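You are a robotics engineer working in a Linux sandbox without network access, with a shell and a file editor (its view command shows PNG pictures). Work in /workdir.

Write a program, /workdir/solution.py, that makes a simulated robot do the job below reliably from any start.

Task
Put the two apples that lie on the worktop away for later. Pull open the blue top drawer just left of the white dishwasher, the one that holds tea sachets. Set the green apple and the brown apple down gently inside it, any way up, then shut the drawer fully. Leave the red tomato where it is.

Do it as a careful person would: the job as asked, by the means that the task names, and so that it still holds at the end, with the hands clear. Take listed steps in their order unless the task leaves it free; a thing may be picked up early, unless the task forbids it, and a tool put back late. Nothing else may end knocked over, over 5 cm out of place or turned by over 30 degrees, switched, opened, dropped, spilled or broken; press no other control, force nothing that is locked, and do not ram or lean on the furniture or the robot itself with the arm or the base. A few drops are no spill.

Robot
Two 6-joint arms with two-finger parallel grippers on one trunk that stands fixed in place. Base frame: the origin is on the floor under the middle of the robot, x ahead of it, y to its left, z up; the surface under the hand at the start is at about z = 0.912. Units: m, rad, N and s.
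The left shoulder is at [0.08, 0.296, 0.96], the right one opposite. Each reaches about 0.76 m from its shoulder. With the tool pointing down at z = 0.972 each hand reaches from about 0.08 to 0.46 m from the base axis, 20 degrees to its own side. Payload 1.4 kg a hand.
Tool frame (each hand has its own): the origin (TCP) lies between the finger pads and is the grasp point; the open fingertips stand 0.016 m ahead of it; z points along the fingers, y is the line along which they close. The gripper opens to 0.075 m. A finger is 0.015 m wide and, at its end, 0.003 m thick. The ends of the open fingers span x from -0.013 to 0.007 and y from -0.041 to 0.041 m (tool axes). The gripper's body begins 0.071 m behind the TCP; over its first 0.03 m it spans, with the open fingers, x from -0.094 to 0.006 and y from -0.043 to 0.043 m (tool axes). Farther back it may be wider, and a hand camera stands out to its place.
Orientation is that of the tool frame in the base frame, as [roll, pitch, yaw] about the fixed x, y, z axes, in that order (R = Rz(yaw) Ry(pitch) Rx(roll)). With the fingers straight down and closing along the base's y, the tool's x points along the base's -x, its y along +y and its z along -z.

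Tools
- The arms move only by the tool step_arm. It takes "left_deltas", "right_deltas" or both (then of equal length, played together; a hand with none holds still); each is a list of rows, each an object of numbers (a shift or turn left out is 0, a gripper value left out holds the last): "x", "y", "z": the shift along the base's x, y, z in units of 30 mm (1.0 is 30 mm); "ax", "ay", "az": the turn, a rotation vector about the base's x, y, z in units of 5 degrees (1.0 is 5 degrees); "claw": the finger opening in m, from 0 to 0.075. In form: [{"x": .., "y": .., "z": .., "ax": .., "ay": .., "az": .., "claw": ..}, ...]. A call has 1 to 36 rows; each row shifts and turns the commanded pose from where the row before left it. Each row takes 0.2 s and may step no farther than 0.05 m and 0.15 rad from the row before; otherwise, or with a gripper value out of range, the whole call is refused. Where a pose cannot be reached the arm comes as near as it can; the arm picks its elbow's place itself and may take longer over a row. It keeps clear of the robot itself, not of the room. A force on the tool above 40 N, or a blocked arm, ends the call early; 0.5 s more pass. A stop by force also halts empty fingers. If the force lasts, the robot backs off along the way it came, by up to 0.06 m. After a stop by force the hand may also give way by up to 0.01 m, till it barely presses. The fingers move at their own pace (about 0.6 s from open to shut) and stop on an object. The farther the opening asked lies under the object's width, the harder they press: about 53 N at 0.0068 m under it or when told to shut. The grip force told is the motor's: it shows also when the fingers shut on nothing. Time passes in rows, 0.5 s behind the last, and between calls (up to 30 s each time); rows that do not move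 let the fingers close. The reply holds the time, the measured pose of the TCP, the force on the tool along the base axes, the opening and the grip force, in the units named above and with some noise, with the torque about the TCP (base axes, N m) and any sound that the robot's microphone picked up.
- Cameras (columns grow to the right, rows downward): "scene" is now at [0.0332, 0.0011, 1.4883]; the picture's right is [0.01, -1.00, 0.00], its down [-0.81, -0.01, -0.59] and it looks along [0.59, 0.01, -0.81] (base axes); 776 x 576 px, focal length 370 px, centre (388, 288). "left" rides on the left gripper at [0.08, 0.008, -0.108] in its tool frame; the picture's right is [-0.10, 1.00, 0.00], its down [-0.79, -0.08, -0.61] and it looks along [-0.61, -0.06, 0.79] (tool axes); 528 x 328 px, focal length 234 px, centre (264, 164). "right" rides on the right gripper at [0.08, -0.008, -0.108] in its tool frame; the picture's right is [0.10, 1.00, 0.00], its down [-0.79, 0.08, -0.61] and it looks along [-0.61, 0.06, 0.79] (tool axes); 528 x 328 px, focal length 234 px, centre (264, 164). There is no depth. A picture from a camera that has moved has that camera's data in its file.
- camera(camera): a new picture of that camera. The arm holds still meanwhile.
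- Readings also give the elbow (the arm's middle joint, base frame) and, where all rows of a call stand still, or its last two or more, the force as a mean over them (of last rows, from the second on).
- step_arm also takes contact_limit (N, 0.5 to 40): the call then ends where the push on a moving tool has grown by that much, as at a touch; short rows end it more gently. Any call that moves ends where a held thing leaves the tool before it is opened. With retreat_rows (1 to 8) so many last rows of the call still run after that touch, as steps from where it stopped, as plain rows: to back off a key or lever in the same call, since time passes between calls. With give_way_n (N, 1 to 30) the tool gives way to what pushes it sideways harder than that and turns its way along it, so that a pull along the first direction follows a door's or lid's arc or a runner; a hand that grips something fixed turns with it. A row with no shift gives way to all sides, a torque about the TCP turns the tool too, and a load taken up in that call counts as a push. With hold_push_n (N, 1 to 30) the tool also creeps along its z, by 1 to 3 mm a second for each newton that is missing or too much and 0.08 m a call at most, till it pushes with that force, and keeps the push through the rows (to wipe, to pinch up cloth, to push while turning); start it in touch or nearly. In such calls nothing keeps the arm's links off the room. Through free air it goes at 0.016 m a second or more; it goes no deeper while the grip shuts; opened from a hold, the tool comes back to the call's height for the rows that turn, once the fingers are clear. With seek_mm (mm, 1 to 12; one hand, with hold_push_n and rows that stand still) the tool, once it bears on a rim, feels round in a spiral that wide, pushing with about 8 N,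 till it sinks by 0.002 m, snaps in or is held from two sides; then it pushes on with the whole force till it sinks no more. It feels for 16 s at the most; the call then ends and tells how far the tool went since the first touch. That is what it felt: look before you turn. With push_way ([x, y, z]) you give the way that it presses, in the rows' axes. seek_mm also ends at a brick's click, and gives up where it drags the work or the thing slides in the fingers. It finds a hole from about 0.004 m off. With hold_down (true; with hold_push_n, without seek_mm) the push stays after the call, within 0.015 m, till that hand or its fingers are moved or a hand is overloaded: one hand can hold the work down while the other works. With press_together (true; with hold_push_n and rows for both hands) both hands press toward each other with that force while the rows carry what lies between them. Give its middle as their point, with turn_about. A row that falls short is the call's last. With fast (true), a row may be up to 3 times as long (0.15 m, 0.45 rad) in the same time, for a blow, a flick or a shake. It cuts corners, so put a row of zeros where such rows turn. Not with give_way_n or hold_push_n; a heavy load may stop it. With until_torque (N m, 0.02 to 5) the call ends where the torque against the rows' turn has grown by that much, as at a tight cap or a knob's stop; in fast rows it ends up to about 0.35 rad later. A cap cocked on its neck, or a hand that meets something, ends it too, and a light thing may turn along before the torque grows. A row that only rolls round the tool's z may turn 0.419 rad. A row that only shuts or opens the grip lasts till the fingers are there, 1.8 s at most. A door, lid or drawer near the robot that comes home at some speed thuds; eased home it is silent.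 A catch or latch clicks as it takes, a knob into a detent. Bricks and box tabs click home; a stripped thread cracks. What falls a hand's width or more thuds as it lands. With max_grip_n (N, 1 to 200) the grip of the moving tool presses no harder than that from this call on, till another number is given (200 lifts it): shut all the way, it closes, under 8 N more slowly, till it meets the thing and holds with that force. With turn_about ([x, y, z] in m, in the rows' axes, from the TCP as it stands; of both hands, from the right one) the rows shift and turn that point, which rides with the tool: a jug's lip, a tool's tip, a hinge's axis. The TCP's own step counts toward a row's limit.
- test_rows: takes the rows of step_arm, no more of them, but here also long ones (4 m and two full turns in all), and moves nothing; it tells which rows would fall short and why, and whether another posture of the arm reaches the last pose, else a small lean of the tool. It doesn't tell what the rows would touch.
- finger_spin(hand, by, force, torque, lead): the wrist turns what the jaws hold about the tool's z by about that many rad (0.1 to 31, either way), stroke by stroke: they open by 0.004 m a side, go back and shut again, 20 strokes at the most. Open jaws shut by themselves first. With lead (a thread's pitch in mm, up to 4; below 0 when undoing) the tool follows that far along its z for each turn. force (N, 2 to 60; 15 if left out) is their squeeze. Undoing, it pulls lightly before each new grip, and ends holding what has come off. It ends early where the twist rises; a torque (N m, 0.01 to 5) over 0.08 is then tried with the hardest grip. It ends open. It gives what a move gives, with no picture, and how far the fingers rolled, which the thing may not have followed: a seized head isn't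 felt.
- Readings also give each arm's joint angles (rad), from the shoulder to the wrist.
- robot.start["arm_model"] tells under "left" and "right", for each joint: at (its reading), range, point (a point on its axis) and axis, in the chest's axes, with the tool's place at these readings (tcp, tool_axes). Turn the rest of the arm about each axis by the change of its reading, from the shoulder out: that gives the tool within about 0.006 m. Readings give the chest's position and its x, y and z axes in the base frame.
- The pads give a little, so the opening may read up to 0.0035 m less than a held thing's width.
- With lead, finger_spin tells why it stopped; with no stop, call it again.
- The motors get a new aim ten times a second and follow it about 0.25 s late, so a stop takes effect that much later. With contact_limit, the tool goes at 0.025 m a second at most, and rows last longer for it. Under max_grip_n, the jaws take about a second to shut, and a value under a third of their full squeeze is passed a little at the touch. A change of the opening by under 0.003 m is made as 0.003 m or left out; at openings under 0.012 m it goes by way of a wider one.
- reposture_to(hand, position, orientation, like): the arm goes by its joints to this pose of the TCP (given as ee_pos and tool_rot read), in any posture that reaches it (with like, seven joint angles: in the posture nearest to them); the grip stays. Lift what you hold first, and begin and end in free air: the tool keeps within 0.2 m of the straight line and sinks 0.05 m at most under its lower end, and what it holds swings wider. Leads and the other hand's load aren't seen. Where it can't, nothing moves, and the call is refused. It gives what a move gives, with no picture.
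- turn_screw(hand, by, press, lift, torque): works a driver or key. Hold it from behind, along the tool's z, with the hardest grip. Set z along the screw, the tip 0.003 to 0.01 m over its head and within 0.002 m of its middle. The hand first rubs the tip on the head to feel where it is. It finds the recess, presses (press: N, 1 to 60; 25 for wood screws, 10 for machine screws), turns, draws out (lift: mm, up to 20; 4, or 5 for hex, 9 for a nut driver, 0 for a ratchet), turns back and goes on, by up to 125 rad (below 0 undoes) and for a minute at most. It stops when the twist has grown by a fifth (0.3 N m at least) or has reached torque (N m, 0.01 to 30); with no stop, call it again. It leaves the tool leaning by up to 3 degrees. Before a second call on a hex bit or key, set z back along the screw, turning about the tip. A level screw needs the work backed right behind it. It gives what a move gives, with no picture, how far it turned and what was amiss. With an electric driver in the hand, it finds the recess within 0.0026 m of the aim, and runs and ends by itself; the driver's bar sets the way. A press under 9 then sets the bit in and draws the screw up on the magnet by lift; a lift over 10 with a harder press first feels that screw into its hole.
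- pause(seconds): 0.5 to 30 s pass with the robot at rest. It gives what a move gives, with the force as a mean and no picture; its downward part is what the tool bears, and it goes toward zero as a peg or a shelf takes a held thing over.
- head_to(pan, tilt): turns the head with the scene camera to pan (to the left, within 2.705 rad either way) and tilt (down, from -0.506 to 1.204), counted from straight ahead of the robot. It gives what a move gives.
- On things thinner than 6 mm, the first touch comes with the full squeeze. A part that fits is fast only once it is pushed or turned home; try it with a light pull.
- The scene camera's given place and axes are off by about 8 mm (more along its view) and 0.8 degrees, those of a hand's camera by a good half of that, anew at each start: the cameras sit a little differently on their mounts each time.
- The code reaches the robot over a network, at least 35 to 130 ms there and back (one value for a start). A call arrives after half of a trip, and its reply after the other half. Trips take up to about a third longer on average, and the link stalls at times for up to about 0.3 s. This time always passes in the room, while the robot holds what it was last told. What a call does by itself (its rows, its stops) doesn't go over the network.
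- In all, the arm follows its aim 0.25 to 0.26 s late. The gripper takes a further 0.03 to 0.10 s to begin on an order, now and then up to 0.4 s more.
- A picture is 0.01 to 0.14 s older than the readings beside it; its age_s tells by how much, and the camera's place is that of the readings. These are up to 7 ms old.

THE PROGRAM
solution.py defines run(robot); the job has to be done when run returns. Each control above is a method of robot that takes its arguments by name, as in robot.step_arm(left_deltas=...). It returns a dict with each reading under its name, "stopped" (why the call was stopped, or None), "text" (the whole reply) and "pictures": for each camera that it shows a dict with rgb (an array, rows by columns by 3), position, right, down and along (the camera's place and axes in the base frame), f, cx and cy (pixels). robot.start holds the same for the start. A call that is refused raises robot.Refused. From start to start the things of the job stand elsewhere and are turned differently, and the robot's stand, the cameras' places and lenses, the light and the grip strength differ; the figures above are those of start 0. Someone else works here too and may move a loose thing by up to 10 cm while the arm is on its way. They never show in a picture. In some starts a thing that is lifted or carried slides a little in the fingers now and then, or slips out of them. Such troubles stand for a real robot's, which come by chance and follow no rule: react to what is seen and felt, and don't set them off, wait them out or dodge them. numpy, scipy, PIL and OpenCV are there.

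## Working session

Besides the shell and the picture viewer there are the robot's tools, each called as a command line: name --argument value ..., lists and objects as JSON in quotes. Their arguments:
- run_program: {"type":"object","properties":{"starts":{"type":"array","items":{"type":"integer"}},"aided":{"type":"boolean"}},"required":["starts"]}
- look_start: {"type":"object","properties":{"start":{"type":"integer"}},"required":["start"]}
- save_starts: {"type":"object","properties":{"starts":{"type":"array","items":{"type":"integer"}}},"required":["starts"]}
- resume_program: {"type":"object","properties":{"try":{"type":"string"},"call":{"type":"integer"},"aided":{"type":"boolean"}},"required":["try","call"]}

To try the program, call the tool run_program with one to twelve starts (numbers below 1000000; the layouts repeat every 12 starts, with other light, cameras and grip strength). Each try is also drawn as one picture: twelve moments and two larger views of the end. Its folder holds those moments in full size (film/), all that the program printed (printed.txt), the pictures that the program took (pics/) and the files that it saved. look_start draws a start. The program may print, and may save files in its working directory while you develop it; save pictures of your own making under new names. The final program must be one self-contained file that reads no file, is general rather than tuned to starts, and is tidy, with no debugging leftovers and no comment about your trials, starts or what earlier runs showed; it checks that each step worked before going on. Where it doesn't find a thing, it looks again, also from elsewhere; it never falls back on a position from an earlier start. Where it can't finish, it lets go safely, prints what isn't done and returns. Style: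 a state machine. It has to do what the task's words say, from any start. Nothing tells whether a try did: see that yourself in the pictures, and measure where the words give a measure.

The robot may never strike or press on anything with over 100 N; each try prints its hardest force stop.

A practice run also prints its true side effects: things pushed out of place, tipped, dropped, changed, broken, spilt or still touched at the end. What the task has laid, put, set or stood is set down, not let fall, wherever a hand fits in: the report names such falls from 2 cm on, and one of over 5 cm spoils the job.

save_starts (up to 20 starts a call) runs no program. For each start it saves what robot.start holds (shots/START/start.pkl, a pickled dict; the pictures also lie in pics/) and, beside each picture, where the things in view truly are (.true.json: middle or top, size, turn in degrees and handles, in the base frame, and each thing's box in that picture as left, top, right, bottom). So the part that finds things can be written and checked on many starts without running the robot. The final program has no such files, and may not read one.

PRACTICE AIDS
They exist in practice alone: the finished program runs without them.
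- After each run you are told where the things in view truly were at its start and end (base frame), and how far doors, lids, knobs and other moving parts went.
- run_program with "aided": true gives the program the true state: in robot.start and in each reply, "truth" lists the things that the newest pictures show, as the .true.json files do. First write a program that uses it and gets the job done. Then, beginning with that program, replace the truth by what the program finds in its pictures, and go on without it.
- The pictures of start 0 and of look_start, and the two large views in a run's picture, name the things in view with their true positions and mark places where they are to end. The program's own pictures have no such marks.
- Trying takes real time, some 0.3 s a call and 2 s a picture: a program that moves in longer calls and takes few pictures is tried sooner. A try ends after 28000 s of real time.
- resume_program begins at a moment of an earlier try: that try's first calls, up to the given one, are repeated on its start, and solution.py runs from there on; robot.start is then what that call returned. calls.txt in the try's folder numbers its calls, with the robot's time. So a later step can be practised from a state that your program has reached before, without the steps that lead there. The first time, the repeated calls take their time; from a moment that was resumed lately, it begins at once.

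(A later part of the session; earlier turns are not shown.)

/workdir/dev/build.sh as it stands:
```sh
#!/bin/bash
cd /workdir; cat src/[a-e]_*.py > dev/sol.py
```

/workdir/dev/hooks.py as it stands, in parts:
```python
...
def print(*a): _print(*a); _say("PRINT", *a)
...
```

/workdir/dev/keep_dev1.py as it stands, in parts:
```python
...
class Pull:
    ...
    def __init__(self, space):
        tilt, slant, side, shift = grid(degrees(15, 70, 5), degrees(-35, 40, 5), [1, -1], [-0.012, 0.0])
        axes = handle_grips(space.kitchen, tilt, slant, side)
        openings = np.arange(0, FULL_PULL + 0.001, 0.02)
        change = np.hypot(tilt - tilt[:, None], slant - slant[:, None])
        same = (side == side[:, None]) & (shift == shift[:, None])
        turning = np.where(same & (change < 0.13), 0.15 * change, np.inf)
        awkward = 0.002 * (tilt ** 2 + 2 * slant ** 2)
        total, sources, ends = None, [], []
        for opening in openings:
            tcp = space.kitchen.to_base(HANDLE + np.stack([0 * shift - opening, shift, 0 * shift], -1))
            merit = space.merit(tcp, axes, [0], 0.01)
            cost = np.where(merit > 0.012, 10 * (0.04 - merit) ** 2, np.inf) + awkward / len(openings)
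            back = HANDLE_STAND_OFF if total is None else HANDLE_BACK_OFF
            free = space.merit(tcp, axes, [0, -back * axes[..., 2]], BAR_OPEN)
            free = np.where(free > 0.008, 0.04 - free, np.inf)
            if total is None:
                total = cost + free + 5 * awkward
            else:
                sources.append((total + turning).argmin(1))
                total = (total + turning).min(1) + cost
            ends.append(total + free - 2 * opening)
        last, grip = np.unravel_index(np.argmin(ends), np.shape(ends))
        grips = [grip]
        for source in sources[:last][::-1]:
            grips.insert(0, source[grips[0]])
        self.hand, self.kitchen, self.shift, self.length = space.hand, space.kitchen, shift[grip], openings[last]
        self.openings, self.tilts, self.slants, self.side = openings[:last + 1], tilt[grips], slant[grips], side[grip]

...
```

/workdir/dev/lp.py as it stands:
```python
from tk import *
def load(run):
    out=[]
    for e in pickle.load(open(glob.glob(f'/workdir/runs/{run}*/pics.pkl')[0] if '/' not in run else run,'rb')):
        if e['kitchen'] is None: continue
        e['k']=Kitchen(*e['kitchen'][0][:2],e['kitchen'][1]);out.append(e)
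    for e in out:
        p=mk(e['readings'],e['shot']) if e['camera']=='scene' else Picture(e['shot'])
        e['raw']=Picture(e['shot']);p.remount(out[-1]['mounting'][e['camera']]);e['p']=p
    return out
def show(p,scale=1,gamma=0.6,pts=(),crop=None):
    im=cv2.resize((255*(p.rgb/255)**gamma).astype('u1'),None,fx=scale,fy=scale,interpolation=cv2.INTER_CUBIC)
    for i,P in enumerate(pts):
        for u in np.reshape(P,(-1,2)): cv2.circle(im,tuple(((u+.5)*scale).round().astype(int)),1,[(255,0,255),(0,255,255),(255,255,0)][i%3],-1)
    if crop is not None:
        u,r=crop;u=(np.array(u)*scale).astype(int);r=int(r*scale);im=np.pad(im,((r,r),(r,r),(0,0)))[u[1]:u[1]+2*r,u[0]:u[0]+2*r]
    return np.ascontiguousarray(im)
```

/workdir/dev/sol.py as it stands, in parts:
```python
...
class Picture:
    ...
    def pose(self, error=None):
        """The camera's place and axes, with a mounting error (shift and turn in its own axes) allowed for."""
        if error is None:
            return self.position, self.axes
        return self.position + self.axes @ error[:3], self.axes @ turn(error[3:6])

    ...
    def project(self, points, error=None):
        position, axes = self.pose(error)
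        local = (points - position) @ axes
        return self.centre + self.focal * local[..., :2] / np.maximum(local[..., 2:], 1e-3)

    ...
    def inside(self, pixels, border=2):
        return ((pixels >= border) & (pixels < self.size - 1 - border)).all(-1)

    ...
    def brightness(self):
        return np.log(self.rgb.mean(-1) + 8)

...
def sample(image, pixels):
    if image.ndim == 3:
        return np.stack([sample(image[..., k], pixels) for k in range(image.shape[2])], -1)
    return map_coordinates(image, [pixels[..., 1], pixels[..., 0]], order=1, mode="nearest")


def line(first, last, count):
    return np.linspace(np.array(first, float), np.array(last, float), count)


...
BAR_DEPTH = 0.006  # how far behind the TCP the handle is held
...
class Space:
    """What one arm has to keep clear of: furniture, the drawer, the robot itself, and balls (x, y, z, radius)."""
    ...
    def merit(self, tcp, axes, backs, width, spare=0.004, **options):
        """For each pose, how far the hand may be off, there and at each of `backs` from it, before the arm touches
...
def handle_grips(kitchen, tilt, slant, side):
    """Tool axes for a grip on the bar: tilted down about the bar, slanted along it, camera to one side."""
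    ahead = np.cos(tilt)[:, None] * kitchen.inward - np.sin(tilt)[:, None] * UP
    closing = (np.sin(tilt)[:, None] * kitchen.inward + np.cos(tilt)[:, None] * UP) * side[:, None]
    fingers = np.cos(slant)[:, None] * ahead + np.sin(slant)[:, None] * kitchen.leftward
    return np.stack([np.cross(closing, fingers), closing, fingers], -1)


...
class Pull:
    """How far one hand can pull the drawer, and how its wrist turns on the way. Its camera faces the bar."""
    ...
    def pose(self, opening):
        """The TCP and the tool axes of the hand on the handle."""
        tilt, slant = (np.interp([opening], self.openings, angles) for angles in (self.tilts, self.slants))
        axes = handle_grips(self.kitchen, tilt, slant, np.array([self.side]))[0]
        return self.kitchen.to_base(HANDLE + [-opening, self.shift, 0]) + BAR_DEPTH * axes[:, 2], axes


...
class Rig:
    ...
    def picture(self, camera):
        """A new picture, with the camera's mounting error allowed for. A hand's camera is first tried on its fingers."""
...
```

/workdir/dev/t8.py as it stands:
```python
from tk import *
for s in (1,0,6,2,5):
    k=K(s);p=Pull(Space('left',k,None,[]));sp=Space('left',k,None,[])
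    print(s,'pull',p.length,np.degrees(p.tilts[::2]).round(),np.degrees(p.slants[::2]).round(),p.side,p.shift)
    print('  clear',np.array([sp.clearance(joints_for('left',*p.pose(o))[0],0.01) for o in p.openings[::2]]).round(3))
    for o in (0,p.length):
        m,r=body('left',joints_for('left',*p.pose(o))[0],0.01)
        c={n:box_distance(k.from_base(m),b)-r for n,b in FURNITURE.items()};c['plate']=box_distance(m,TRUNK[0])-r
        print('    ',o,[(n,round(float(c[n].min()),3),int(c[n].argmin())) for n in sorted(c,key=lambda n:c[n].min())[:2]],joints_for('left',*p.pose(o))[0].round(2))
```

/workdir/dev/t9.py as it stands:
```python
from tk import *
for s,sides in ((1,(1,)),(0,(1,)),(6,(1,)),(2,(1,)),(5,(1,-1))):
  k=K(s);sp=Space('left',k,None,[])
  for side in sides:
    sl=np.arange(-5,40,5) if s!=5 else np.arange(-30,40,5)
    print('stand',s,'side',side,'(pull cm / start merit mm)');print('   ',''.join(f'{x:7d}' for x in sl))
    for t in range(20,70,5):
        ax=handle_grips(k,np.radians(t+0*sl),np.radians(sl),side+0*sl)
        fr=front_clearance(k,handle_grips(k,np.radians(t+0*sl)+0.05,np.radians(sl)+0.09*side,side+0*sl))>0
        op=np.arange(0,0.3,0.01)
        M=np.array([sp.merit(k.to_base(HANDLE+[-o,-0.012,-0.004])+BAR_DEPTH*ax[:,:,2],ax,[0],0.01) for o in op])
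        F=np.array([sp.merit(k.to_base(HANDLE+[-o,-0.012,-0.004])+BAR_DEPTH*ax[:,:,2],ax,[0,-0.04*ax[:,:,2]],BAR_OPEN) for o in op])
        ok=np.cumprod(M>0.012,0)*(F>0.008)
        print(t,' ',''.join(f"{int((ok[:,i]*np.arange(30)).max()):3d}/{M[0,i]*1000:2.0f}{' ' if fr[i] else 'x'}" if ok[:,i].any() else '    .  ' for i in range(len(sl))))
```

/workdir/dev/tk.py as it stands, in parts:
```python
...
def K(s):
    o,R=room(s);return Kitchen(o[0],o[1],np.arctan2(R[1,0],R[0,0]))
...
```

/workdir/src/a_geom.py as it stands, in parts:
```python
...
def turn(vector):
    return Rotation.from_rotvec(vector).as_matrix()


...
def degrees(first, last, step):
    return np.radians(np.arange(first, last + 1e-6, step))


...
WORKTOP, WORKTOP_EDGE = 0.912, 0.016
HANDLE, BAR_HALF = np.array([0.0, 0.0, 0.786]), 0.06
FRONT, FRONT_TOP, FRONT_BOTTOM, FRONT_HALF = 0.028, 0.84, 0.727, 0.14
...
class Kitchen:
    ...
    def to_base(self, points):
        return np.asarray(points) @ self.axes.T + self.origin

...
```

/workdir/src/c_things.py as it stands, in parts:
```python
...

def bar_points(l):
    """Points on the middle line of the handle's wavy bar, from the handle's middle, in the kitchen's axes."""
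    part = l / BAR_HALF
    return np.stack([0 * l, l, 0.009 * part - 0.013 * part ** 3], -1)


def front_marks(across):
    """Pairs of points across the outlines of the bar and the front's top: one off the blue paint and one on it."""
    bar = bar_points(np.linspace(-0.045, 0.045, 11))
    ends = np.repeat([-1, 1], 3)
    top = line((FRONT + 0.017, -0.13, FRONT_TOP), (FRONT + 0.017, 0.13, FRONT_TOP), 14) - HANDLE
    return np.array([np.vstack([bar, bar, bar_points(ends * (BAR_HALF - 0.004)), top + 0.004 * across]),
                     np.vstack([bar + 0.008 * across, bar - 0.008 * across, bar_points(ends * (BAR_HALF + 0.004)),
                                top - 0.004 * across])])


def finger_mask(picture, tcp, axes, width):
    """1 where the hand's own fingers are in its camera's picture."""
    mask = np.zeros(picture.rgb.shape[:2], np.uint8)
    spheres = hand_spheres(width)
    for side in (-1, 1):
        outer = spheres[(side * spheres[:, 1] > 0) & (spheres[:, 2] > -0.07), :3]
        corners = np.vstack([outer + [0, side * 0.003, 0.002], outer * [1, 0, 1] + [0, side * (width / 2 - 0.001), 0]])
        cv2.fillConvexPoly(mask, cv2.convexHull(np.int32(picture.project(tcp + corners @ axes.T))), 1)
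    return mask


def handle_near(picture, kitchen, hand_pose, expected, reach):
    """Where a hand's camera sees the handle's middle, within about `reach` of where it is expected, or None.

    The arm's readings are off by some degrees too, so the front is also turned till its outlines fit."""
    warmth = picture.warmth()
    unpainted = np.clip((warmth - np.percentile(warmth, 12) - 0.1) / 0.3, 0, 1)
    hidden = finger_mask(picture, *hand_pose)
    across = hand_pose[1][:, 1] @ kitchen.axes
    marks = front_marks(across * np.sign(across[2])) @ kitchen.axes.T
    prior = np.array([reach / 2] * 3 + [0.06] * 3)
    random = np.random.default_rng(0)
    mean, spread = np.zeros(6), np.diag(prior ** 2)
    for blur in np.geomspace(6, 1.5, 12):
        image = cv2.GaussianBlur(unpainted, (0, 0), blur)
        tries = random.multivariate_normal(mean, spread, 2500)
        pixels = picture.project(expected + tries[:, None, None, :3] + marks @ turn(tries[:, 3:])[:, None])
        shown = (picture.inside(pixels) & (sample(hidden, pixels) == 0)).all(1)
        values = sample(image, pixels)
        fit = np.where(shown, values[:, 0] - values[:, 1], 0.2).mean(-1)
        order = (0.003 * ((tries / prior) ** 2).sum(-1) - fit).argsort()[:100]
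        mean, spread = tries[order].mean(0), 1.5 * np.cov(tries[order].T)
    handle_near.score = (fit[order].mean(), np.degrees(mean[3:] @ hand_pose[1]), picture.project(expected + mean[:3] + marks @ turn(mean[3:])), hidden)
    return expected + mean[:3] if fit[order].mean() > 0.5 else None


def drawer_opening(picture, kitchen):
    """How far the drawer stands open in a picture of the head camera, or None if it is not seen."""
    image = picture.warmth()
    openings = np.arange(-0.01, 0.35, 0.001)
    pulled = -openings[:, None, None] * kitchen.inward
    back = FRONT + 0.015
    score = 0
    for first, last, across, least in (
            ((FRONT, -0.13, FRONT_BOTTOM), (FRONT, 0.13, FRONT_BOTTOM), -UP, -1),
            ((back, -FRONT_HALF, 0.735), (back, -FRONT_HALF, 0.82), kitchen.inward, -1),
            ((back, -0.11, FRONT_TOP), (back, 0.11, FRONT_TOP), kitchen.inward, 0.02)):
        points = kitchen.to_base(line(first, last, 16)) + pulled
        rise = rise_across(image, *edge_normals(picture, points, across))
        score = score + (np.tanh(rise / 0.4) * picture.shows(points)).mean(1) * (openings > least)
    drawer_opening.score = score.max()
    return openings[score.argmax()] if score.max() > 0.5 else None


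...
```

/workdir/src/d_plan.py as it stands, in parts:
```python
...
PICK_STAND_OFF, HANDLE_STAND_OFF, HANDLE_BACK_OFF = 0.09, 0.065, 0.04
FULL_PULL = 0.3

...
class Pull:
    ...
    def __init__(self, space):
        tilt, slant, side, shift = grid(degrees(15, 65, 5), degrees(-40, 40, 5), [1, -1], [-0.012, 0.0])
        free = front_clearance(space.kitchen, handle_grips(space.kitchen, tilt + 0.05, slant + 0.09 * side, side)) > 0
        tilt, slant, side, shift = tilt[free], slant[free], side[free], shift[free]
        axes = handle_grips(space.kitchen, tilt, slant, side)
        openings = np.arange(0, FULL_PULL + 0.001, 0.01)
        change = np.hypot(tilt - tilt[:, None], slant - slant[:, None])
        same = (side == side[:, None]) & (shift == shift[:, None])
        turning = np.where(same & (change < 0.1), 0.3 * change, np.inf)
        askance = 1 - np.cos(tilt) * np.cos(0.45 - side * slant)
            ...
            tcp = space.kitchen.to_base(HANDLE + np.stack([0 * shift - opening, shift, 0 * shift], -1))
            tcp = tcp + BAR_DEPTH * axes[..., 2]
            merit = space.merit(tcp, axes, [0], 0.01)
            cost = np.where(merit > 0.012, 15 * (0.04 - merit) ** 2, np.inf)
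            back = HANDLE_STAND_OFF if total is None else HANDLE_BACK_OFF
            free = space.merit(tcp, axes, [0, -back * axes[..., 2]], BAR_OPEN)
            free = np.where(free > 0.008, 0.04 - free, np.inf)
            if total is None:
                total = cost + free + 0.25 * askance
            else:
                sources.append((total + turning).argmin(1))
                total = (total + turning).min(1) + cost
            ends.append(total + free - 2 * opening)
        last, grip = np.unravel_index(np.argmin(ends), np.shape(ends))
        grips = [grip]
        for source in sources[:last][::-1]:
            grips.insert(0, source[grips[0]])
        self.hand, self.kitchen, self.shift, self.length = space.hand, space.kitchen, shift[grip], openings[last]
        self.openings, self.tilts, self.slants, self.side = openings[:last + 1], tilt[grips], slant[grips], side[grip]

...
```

```bash
cd /workdir; python3 - <<'E'
s=open('src/c_things.py').read()
old=s[s.index("def bar_points"):s.index("def finger_mask")]
new='''def bar_points(l):
    """Points on the middle line of the handle's wavy bar, from the handle's middle, in the kitchen's axes."""
    part = np.asarray(l) / BAR_HALF
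    return np.stack([0.0044 * part ** 2, l, 0.0153 * part - 0.0167 * part ** 3], -1)


def front_marks(across):
    """Pairs of points to either side of the outlines of the handle and the drawer's front, from the handle's middle."""
    bar, ends = bar_points(np.linspace(-0.048, 0.048, 11)), np.repeat([-1, 1], 2)
    pairs = [(bar, bar + side * 0.008 * across) for side in (-1, 1)]
    pairs.append([bar_points(ends * (BAR_HALF + beyond)) for beyond in (-0.004, 0.004)])
    top, side = FRONT_TOP - 0.0035, FRONT_HALF - 0.001
    for first, last, count, way in (((FRONT + 0.01, -side, top), (FRONT + 0.01, side, top), 12, across),
                                    ((FRONT, -side, FRONT_BOTTOM), (FRONT, side, FRONT_BOTTOM), 8, -across),
                                    ((FRONT, -side, 0.74), (FRONT, -side, 0.82), 4, np.array([0, -1, 0]))):
        edge = line(first, last, count) - HANDLE
        pairs.append((edge + 0.003 * way, edge - 0.003 * way))
    return np.concatenate(pairs, 1)


'''
s=s.replace(old,new)
old=s[s.index("def handle_near"):s.index("def drawer_opening")]
new='''def handle_near(picture, kitchen, hand, expected, reach):
    """Where a hand's camera sees the handle's middle, and the turn that it sees the drawer's front at; or None.

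    `hand` holds the TCP, the tool axes and the opening of the fingers."""
    warmth = picture.warmth()
    image = np.stack([np.clip((warmth - np.percentile(warmth, 12) - 0.1) / 0.3, 0, 1), picture.brightness()], -1)
    hidden = finger_mask(picture, *hand)
    across = hand[1][:, 1] @ kitchen.axes
    marks = front_marks(across * np.sign(across[2])) @ kitchen.axes.T
    spread = np.array([reach / 2] * 3 + [0.07] * 3)
    random = np.random.default_rng(0)
    tries = spread * random.standard_normal((12000, 6))
    for blur in np.geomspace(4, 1, 14):
        pixels = picture.project(expected + tries[:, None, None, :3] + marks @ turn(tries[:, 3:])[:, None])
        shown = (picture.inside(pixels) & (sample(hidden, pixels) == 0)).all(1)
        values = sample(cv2.GaussianBlur(image, (0, 0), blur), pixels)
        warmer, brighter = np.moveaxis(values[:, 0] - values[:, 1], -1, 0)
        fit = np.where(shown, np.tanh(1.5 * warmer + 0.7 * abs(brighter)), 0.25).mean(-1)
        order = (0.003 * ((tries / spread) ** 2).sum(-1) - fit).argsort()[:60]
        best = tries[order]
        parents = best[random.integers(len(best), size=(3, 1500))]
        tries = parents[0] + 0.5 * (parents[1] - parents[2]) + 0.03 * blur * spread * random.standard_normal((1500, 6))
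    found = best.mean(0)
    handle_near.score = (fit[order].mean(), np.degrees(found[3:] @ hand[1]), picture.project(expected + found[:3] + marks @ turn(found[3:])), hidden)
    return (expected + found[:3], found[3:]) if fit[order].mean() > 0.45 else None


'''
s=s.replace(old,new)
open('src/c_things.py','w').write(s)
s=open('src/a_geom.py').read()
s=s.replace("0.786]), 0.06","0.786]), 0.055")
open('src/a_geom.py','w').write(s)
E
cd dev; ./build.sh; cat > hf.py <<'E'
from lp import *
H=pickle.load(open('hp.pkl','rb'))+[dict(e,run='015') for e in load('015') if e['camera']=='left'];ims=[];cnt={}
for e in H:
    p,k=e['p'],e['k'];hp=pose(e['readings'],'left')+(e['readings']['left_width'],);ex=k.to_base(HANDLE-[e['opening'],0,0])
    key=(e['run'],e['opening']>0.05);cnt[key]=cnt.get(key,0)+1
    if cnt[key]>(2 if e['run'] not in ('015','012_start1') else 6): continue
    t=time.time();o=handle_near(p,k,hp,ex,0.035);sc=handle_near.score
    print(e['run'],e['n'],round(e['opening'],2),None if o is None else ((o[0]-ex)@hp[1]*1000).round(),round(sc[0],2),sc[1].round(1),round(time.time()-t,1))
    im=show(p,1,0.5,pts=sc[2]);c,_=cv2.findContours(sc[3],0,1);cv2.drawContours(im,c,-1,(0,255,0));ims.append(im[:250,130:400])
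ims+=[0*ims[0]]*(-len(ims)%7)
cv2.imwrite('m1.png',np.vstack([np.hstack(ims[i:i+7]) for i in range(0,len(ims),7)])[...,::-1])
E
python3 hf.py
```

```text
008_start0 13 0.0 [-7.  9.  6.] 0.77 [ 2.8  1.  -1.3] 1.2
008_start0 16 0.0 [-4.  8. 10.] 0.75 [ 2.1 -3.2 -1.2] 1.1
009_start11 15 -0.0 [-4. -8. 21.] 0.78 [-1.4  1.5 -1.5] 1.1
009_start11 17 -0.0 [-3. -8. 24.] 0.77 [-1.6  1.4 -1.1] 0.9
009_start2 14 -0.0 [-5. 11.  6.] 0.78 [ 1.6  1.  -2.4] 1.2
009_start2 17 -0.0 [-5.  9.  5.] 0.74 [ 1.9 -0.2 -1. ] 1.1
009_start2 212 0.3 [-1.  7.  1.] 0.65 [ 0.1  1.3 -4. ] 1.1
009_start5 14 -0.0 [-6.  1. -0.] 0.73 [ 0.6 -2.2 -2.6] 1.3
009_start5 16 -0.0 [-8.  2.  1.] 0.7 [-1.2 -1.7 -2.8] 1.1
009_start5 106 0.21 [-7.  6. -1.] 0.63 [ 1.5  1.3 -1.2] 1.2
009_start6 14 -0.0 [-8.  4.  6.] 0.78 [0.4 1.  0.1] 1.0
009_start6 17 -0.0 [-8.  4.  9.] 0.73 [ 0.8 -5.   0.2] 1.2
012_start1 14 -0.0 [-11. -23. -15.] 0.63 [-7.4  0.7  8.9] 1.0
012_start1 16 -0.0 [21. -2. 13.] 0.55 [2.7 0.1 6. ] 1.2
012_start1 27 -0.0 [ -6. -27. -20.] 0.61 [-5.9  0.9  6.4] 1.4
012_start1 29 -0.0 [ 7.  1. 11.] 0.55 [1.6 3.5 7. ] 1.4
012_start1 41 -0.0 [21. -3.  2.] 0.55 [3.8 1.2 6.5] 1.1
012_start1 43 -0.0 [15.  0.  9.] 0.57 [7.6 0.6 3.2] 1.4
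012_start3 14 -0.0 [-10.  -4.  11.] 0.8 [-1.7 -2.4  2.9] 1.1
012_start3 17 -0.0 [-9. -3.  7.] 0.76 [-2.7 -1.7  3.8] 1.1
012_start4 14 -0.0 [-7. -8. 19.] 0.81 [-1.6  2.   4.4] 1.3
012_start4 17 -0.0 [-5. -9. 23.] 0.79 [-1.5 -5.1  3.5] 1.2
012_start7 14 -0.0 [-12.  17.  -1.] 0.72 [ 2.9  2.5 -1.1] 1.2
012_start7 19 -0.0 [-8. 12.  1.] 0.67 [ 3.2 -0.6 -1.3] 1.0
012_start8 14 -0.0 [-9. -0. 12.] 0.77 [ 0.4  2.3 -0.4] 1.0
012_start8 17 -0.0 [-5. -0. 20.] 0.76 [ 0.2 -2.9  0. ] 1.1
012_start9 14 -0.0 [-10.  12.   8.] 0.76 [2.3 5.8 2.2] 1.3
012_start9 17 -0.0 [-6.  8.  5.] 0.74 [1.9 6.1 1.2] 1.3
015 12 -0.0 [-14.  22. -13.] 0.82 [4.2 3.5 9.1] 1.3
015 14 -0.0 [ -7.  18. -19.] 0.82 [4.4 0.7 9.2] 1.4
015 16 -0.0 [-10.  23. -17.] 0.78 [5.1 1.7 9.7] 1.4
015 18 -0.0 [ -9.  22. -19.] 0.67 [-2.4  3.   4.6] 1.1
015 20 -0.0 [-10.  18. -15.] 0.77 [6.4 0.9 7.5] 1.0
015 22 -0.0 [ -7.  22. -11.] 0.63 [6.2 1.5 5.1] 1.2
```

View /workdir/dev/m1.png

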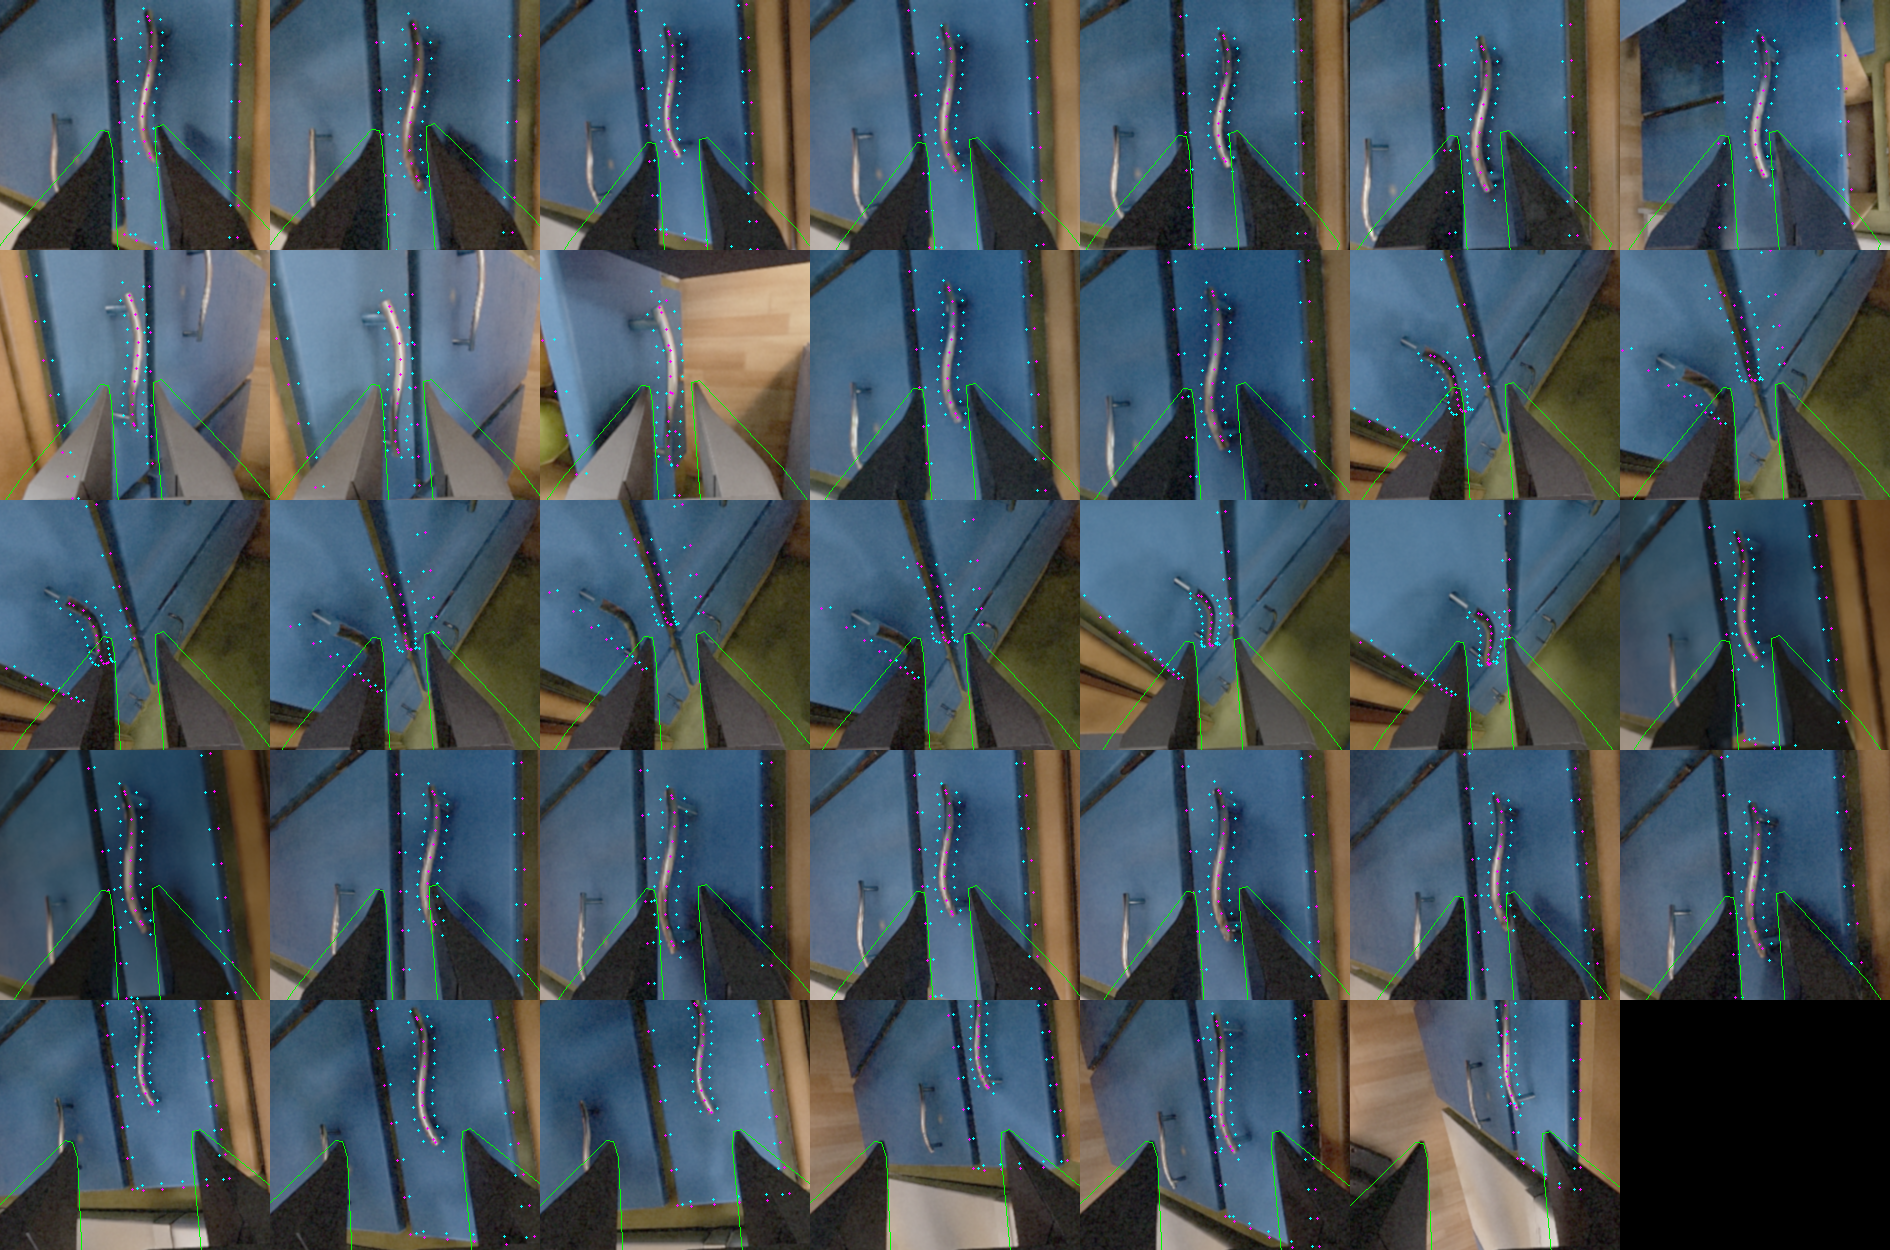

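```bash
cd /workdir/dev; sed -i 's/for s,sides in .*/for s,sides in ((1,(-1,)),(0,(-1,)),(6,(-1,)),(2,(-1,))):/; s/np.arange(-5,40,5) if/np.arange(5,50,5) if/; s/range(20,70,5)/range(20,55,5)/; s/np.arange(0,0.3,0.01)/np.arange(0,0.305,0.01)/; s/np.arange(30)/np.arange(31)/' t9.py; python3 t9.py; sed -i 's/0.25 \* askance/0.05 * askance/' ../src/d_plan.py; ./build.sh; python3 t8.py
```

```text
stand 1 side -1 (pull cm / start merit mm)
          5     10     15     20     25     30     35     40     45
20     7/22  10/22  13/22  15/22  14/22  13/22  13/23  13/14     .  
25     9/22  12/22  15/22  18/22  20/22  18/23  18/23  17/13     .  
30    12/22  14/22  16/22  20/22  23/22  23/23  22/22     .      .  
35    11/23  13/23  16/23  19/23  23/23  24/23  25/21     .      .  
40    11/24  14/23  18/23  20/23  23/24  24/24  28/19     .      .  
45    12/24  16/24  18/24  20/24  23/24  25/25  29/17     .      .  
50    13/25  16/25  19/25  22/25  24/25  25/23  30/15     .      .  
stand 0 side -1 (pull cm / start merit mm)
          5     10     15     20     25     30     35     40     45
20    14/22  14/22  17/22  20/22  18/22  16/22  15/23  14/14     .  
25    14/22  15/22  17/22  21/22  22/22  21/23  20/23  18/13     .  
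30    15/22  16/22  18/22  21/22  23/22  24/23  25/22     .      .  
35    15/23  17/23  19/23  21/23  23/23  24/23  28/21     .      .  
40    16/24  18/23  20/23  22/23  23/24  24/24  30/19     .      .  
45    17/24  20/24  21/24  22/24  24/24  25/25  30/17     .      .  
50    18/12  21/22  22/25  23/25  24/25  25/23  30/15     .      .  
stand 6 side -1 (pull cm / start merit mm)
          5     10     15     20     25     30     35     40     45
20    14/22  14/22  17/22  20/22  22/22  21/22  20/23  19/14     .  
25    14/20  15/22  18/22  21/22  23/22  23/23  24/23  23/13     .  
30    15/13  16/22  18/22  21/22  23/22  24/23  28/22     .      .  
35       .   17/13  19/21  21/23  23/23  24/23  30/21     .      .  
40       .      .      .   22/16  23/21  24/24  30/19     .      .  
45       .      .      .      .      .   25/12  30/14     .      .  
50       .      .      .      .      .      .      .      .      .  
stand 2 side -1 (pull cm / start merit mm)
          5     10     15     20     25     30     35     40     45
20       .      .   17/17  20/22  22/22  23/22  23/23  22/14     .  
25       .      .   17/13  21/20  23/22  23/23  26/23  26/13     .  
30       .      .      .   21/14  23/20  24/23  30/22     .      .  
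35       .      .      .      .      .   24/16  30/19     .      .  
40       .      .      .      .      .      .      .      .      .  
45       .      .      .      .      .      .      .      .      .  
50       .      .      .      .      .      .      .      .      .  
1 pull 0.3 [45. 45. 45. 45. 45. 45. 45. 45. 45. 45. 45. 45. 45. 45. 45. 45.] [35. 35. 35. 35. 35. 35. 35. 35. 35. 35. 35. 40. 40. 40. 40. 40.] -1 -0.012
  clear [0.017 0.035 0.054 0.06  0.06  0.06  0.06  0.06  0.056 0.049 0.044 0.045 0.033 0.022 0.022 0.022]
     0 [('dishwasher', 0.017, 74), ('frame', 0.025, 15)] [-0.54  1.06  1.37 -0.16  0.43 -1.38]
     0.3 [('pantry', 0.022, 48), ('pantry handle', 0.024, 4)] [-0.29  0.54  2.79 -1.15  0.31 -1.21]
0 pull 0.3 [40. 40. 40. 40. 40. 40. 40. 40. 40. 40. 40. 40. 40. 40. 40. 40.] [35. 35. 35. 35. 35. 35. 35. 35. 35. 35. 35. 40. 40. 40. 40. 40.] -1 -0.012
  clear [0.019 0.037 0.056 0.06  0.06  0.06  0.06  0.06  0.06  0.06  0.052 0.042 0.03  0.022 0.022 0.022]
     0 [('dishwasher', 0.019, 74), ('frame', 0.024, 15)] [-0.44  1.1   1.36 -0.29  0.34 -1.34]
     0.3 [('pantry', 0.022, 48), ('pantry handle', 0.03, 4)] [-0.09  0.64  2.71 -1.26  0.12 -1.14]
6 pull 0.3 [35. 35. 35. 35. 35. 35. 35. 35. 35. 35. 35. 35. 35. 35. 35. 35.] [35. 35. 35. 35. 35. 35. 35. 35. 35. 35. 35. 40. 40. 40. 40. 40.] -1 -0.012
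  clear [0.021 0.039 0.058 0.06  0.06  0.06  0.06  0.06  0.06  0.06  0.048 0.04  0.028 0.022 0.022 0.022]
     0 [('dishwasher', 0.021, 74), ('frame', 0.024, 15)] [-0.47  1.29  1.03 -0.22  0.34 -1.38]
     0.3 [('pantry', 0.022, 47), ('pantry handle', 0.04, 4)] [-0.19  0.73  2.56 -1.26  0.18 -1.24]
2 pull 0.3 [35. 35. 35. 35. 35. 35. 35. 35. 35. 35. 35. 35. 35. 35. 35. 35.] [35. 35. 35. 35. 35. 35. 35. 35. 35. 35. 35. 40. 40. 40. 40. 40.] -1 -0.012
  clear [0.021 0.039 0.058 0.06  0.06  0.06  0.06  0.06  0.06  0.06  0.048 0.04  0.028 0.022 0.022 0.022]
     0 [('dishwasher', 0.021, 74), ('frame', 0.024, 15)] [-0.39  1.38  0.84 -0.14  0.27 -1.34]
     0.3 [('pantry', 0.022, 48), ('pantry handle', 0.057, 4)] [-0.05  0.75  2.44 -1.16  0.06 -1.18]
5 pull 0.13 [25. 25. 25. 25. 25. 25. 25.] [-30. -30. -30. -30. -30. -30. -30.] -1 0.0
  clear [0.022 0.035 0.048 0.047 0.036 0.031 0.031]
     0 [('frame', 0.022, 13), ('next drawer', 0.022, 11)] [ 0.95  0.94  1.84  0.24 -1.19 -0.36]
     0.13 [('plate', 0.031, 74), ('pantry', 0.033, 3)] [ 1.28  0.97  1.86  0.93 -1.11  0.44]
```

```bash
cd /workdir; python3 - <<'E'
s=open('src/d_plan.py').read()
s=s.replace("ends.append(total + free - 2 * opening)","ends.append(total + free - 2 * opening - 8 * min(opening, FAIR_PULL))").replace("FULL_PULL = 0.3","FAIR_PULL, FULL_PULL = 0.21, 0.3").replace("degrees(15, 65, 5)","degrees(15, 70, 5)")
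open('src/d_plan.py','w').write(s)
E
cd dev; ./build.sh; python3 t8.py | tail -4; grep -E "take_handle|pull_drawer" ../runs/011_start5/log.txt | cut -c1-170 | head -30; grep -E "take_handle|pull_drawer" ../runs/009_start5/log.txt | cut -c1-170 | head -20
```

```text
5 pull 0.16 [60. 60. 60. 60. 60. 60. 60. 70. 70.] [15. 15. 15. 15. 15. 15. 15. 15. 15.] -1 -0.012
  clear [0.014 0.034 0.054 0.06  0.06  0.06  0.047 0.04  0.02 ]
     0 [('worktop', 0.014, 63), ('board', 0.027, 45)] [ 0.65  0.42  2.37 -0.22 -0.08 -1.02]
     0.16 [('plate', 0.02, 74), ('pantry', 0.096, 4)] [ 1.03  0.11  2.69 -0.08 -0.15 -0.62]
11 take_handle t18 l 1 at [-0.1879  0.0256  0.9804] cmd [0. 0. 0.] got [ 0.1 -1.1 -0.1] F [2. 2. 1.] w 0.0285 0.1   
12 travel<take_handle t20 l 8 at [-0.0332  0.018   0.8399] cmd [ 154.7  -10.1 -146.9] got [ 154.7   -7.6 -140.5] F [0. 0. 2.] w 0.0285 0.1   
13 take_handle t21 l 1 at [-0.0331  0.0143  0.8342] cmd [-0.  -2.4 -6.4] got [ 0.1 -3.7 -5.7] F [-2. -2.  2.] w 0.0285 0.1   
14 take_handle camera left [('toaste', [0.212, -0.0, 0.771]), ('greeni', [0.114, -0.409, 0.94]), ('russet', [0.182, -0.588, 0.94])]
15 take_handle t22 l 3 at [-0.0197  0.0083  0.8044] cmd [ 12.4  -6.5 -27.3] got [ 13.4  -6.  -29.8] F [-0.  4. -0.] w 0.0285 0.1   
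16 take_handle camera left [('toaste', [0.212, -0.0, 0.771]), ('greeni', [0.114, -0.409, 0.94]), ('russet', [0.182, -0.588, 0.94])]
17 take_handle t24 l 1 at [-0.0145  0.006   0.8033] cmd [ 3.4 -2.6 -3.9] got [ 5.2 -2.3 -1.1] F [-0.  2.  2.] w 0.0285 0.0   
18 take_handle t24 l 1 at [-0.0171  0.0049  0.7993] cmd [-1.8 -0.3 -2.8] got [-2.6 -1.1 -4. ] F [1. 1. 1.] w 0.0285 0.1   
19 take_handle t26 l 7 at [-0.0009 -0.005   0.7746] cmd [ 17.7  -8.3 -25.3] got [ 16.2  -9.9 -24.7] F [-3.  0.  2.] w 0.0285 0.0 {'contact_limit': 10}  
20 take_handle t28 l 1 at [ 0.0035 -0.0013  0.7766] cmd [0. 0. 0.] got [4.4 3.7 2. ] F [-2.  1.  4.] w 0.006 55.7 {'max_grip_n': 200}  
21 slide<pull_drawer t29 l 5 at [-0.0308 -0.0003  0.7766] cmd [-50.   0.   0.] got [-34.3   1.    0. ] F [ 4. -3.  2.] w 0.0057 55.9   
22 slide<pull_drawer t31 l 5 at [-0.0861 -0.0004  0.7759] cmd [-50.  -0.   0.] got [-55.3  -0.1  -0.7] F [ 3. -3.  0.] w 0.0057 55.6   
23 slide<pull_drawer t32 l 5 at [-0.1317  0.0002  0.7743] cmd [-50.   0.   0.] got [-45.6   0.6  -1.6] F [ 5. -2.  0.] w 0.0055 55.7   
24 slide<pull_drawer t34 l 5 at [-0.1846 -0.      0.7744] cmd [-50.   0.   0.] got [-52.9  -0.2   0.1] F [ 4. -5.  3.] w 0.0055 56.2   
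25 slide<pull_drawer t36 l 5 at [-0.2361 -0.0003  0.7749] cmd [-50.  -0.   0.] got [-51.5  -0.3   0.5] F [ 4. -4.  5.] w 0.0055 56.4   
26 slide<pull_drawer t36 l 1 at [-0.2357 -0.0005  0.7749] cmd [5.2 0.  0. ] got [ 0.4 -0.2  0. ] F [-1. -3.  5.] w 0.0055 56.0   
103 take_handle t152 l 1 at [-0.039   0.0036  1.1141] cmd [0. 0. 0.] got [-0.6 -1.   1.4] F [1. 1. 0.] w 0.027 0.1   
104 travel<take_handle t156 l 15 at [-0.2262  0.0123  0.8135] cmd [-189.3    5.  -307.4] got [-187.2    8.7 -300.6] F [-1. -1.  3.] w 0.027 0.1   
105 take_handle t157 l 1 at [-0.2285  0.0072  0.8056] cmd [-2.1 -3.7 -6.8] got [-2.3 -5.1 -7.9] F [ 0. -2.  3.] w 0.027 0.1   
106 take_handle camera left [('toaste', [-0.001, -0.0, 0.771]), ('greeni', [-0.063, 0.047, 0.779]), ('russet', [-0.071, -0.028, 0.78])]grep: ../runs/011_start5/log.txt: No such file or directory
```

```bash
cd /workdir/dev; cat > x.py <<'E'
from tk import *
import sol
k=K(5);sp=Space('left',k,None,[])
fc=sol.front_clearance;sol.front_clearance=lambda k,a:np.ones(len(a))
p=Pull(sp);print(p.length,np.degrees(p.tilts).round(),np.degrees(p.slants).round(),p.side,p.shift)
sl=np.arange(-45,45,5)
for o in (0.15,0.18,0.21,0.23):
  print('opening',o,'merit mm');print('   ',''.join(f'{x:5d}' for x in sl))
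  for t in range(20,90,5):
    ax=handle_grips(k,np.radians(t+0*sl),np.radians(sl),-1+0*sl)
    M=sp.merit(k.to_base(HANDLE+[-o,-0.012,0])+BAR_DEPTH*ax[:,:,2],ax,[0],0.01);f=fc(k,ax)
    if M.max()>0: print(t,' ',''.join(f"{m*1000:4.0f}{' ' if g>0.003 else 'x'}" if m>0 else '   . ' for m,g in zip(M,f)))
E
python3 x.py
```

```text
0.21 [50. 50. 50. 50. 50. 50. 50. 50. 50. 50. 55. 60. 65. 70. 70. 70. 70. 70. 70. 70. 70. 70.] [-20. -20. -20. -20. -20. -20. -20. -20. -20. -20. -20. -20. -20. -20. -20. -20. -20. -20. -20. -20. -20. -20.] -1 0.0
opening 0.15 merit mm
      -45  -40  -35  -30  -25  -20  -15  -10   -5    0    5   10   15   20   25   30   35   40
20      .   33x  27   19    8    .    .    .    .    .    .    .    .    .    .    .    .    . 
25     37x  36x  28   19    7    .    .    .    .    .    .    .    .    .    .    .    .    . 
30     39x  37x  29x  19    7    .    .    .    .    .    .    .    .    .    .    .    .    . 
35     40x  39x  31x  19    7    .    .    .    .    .    .    .    .    .    .    .    .    . 
40     40x  40x  31x  19    7    .    .    .    .    .    .    .    .    .    .    .    .    . 
45     40x  40x  32x  20x   8    .    .    .    .    .    .    .    .    .    .    .    .    . 
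50     40x  40x  34x  23x  11    0    .    .    .    .    .    .    3    5    .    .    .    . 
55     40x  40x  37x  26x  15x   5    .    .    .    .    1    6   10   12    .    .    .    . 
60     40x  40x  40x  31x  21x  13x   7    5    4    5    8   12   17   19   18    .    .    . 
65     40x  40x  40x  37x  29x  22x  17x  15   14   14   16   19   23   26   21   14    .    . 
70     40x  40x  40x  40x  37x  31x  27x  25x  24   23   24   27   30   32   25   19x  14x   . 
75     40x  40x  40x  40x  40x  40x  37x  35x  34x  33x  33x  34x  37x  36x  30x  24x  19x  16x
80     40x  40x  40x  40x  40x  40x  40x  40x  40x  40x  40x  40x  40x  39x  35x  31x  26x  22x
85     40x  40x  40x  40x  40x  40x  40x  40x  40x  40x  40x  40x  40x  40x  39x  35x  32x  29x
opening 0.18 merit mm
      -45  -40  -35  -30  -25  -20  -15  -10   -5    0    5   10   15   20   25   30   35   40
20      .   10x   5    .    .    .    .    .    .    .    .    .    .    .    .    .    .    . 
25     19x  13x   6    .    .    .    .    .    .    .    .    .    .    .    .    .    .    . 
30     22x  16x   8x   2    .    .    .    .    .    .    .    .    .    .    .    .    .    . 
35     25x  18x  11x   6    .    .    .    .    .    .    .    .    .    .    .    .    .    . 
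40     28x  21x  15x  10    3    .    .    .    .    .    .    .    .    .    .    .    .    . 
45     30x  24x  19x  15x   8    .    .    .    .    .    .    .    .    .    .    .    .    . 
50     33x  27x  24x  20x  11    0    .    .    .    .    .    .    .    .    .    .    .    . 
55     36x  31x  29x  25x  15x   5    .    .    .    .    .    .    .    .    .    .    .    . 
60     40x  36x  34x  30x  20x  10x   2    .    .    .    .    .    .    .    .    .    .    . 
65     40x  40x  39x  33x  24x  15x   7x   2    .    .    .    .    .    .    .    .    .    . 
70     40x  40x  40x  37x  27x  19x  12x   7x   2    .    .    .    0    2    3    .    .    . 
75     40x  40x  40x  40x  32x  24x  18x  14x  10x   6x   4x   4x   7x   9x  10x   9x   .    . 
80     40x  40x  40x  40x  38x  31x  26x  22x  18x  15x  13x  12x  14x  16x  17x  11x   3x   . 
85     40x  40x  40x  40x  40x  39x  34x  30x  27x  24x  21x  20x  21x  22x  21x  15x   7x   1x
opening 0.21 merit mm
      -45  -40  -35  -30  -25  -20  -15  -10   -5    0    5   10   15   20   25   30   35   40
35      3x   .    .    .    .    .    .    .    .    .    .    .    .    .    .    .    .    . 
40      7x   .    .    .    .    .    .    .    .    .    .    .    .    .    .    .    .    . 
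45     10x   3x   .    .    .    .    .    .    .    .    .    .    .    .    .    .    .    . 
50     13x   7x   2x   .    .    .    .    .    .    .    .    .    .    .    .    .    .    . 
55     16x  11x   7x   1x   .    .    .    .    .    .    .    .    .    .    .    .    .    . 
60     20x  16x  13x   7x   2x   1x   2    .    .    .    .    .    .    .    .    .    .    . 
65     24x  21x  19x  14x  10x   9x   7x   2    .    .    .    .    .    .    .    .    .    . 
70     28x  26x  25x  20x  17x  17x  12x   6x   0    .    .    .    .    .    .    .    .    . 
75     32x  31x  31x  27x  24x  22x  15x   9x   3x   .    .    .    .    .    .    .    .    . 
80     37x  36x  37x  34x  32x  24x  17x  12x   5x   .    .    .    .    .    .    .    .    . 
85     40x  40x  40x  40x  34x  26x  19x  14x   8x   2x   .    .    .    .    .    .    .    . 
opening 0.23 merit mm
      -45  -40  -35  -30  -25  -20  -15  -10   -5    0    5   10   15   20   25   30   35   40
55      2x   .    .    .    .    .    .    .    .    .    .    .    .    .    .    .    .    . 
60      6x   2x   .    .    .    .    .    .    .    .    .    .    .    .    .    .    .    . 
65     10x   8x   3x   .    .    .    .    2    .    .    .    .    .    .    .    .    .    . 
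70     15x  13x   9x   5x   2x   3x   8x   6x   0    .    .    .    .    .    .    .    .    . 
75     19x  18x  16x  12x  10x  11x  15x   9x   3x   .    .    .    .    .    .    .    .    . 
80     24x  23x  23x  19x  18x  20x  17x  12x   5x   .    .    .    .    .    .    .    .    . 
85     29x  29x  30x  27x  26x  26x  19x  13x   7x   .    .    .    .    .    .    .    .    . 
```

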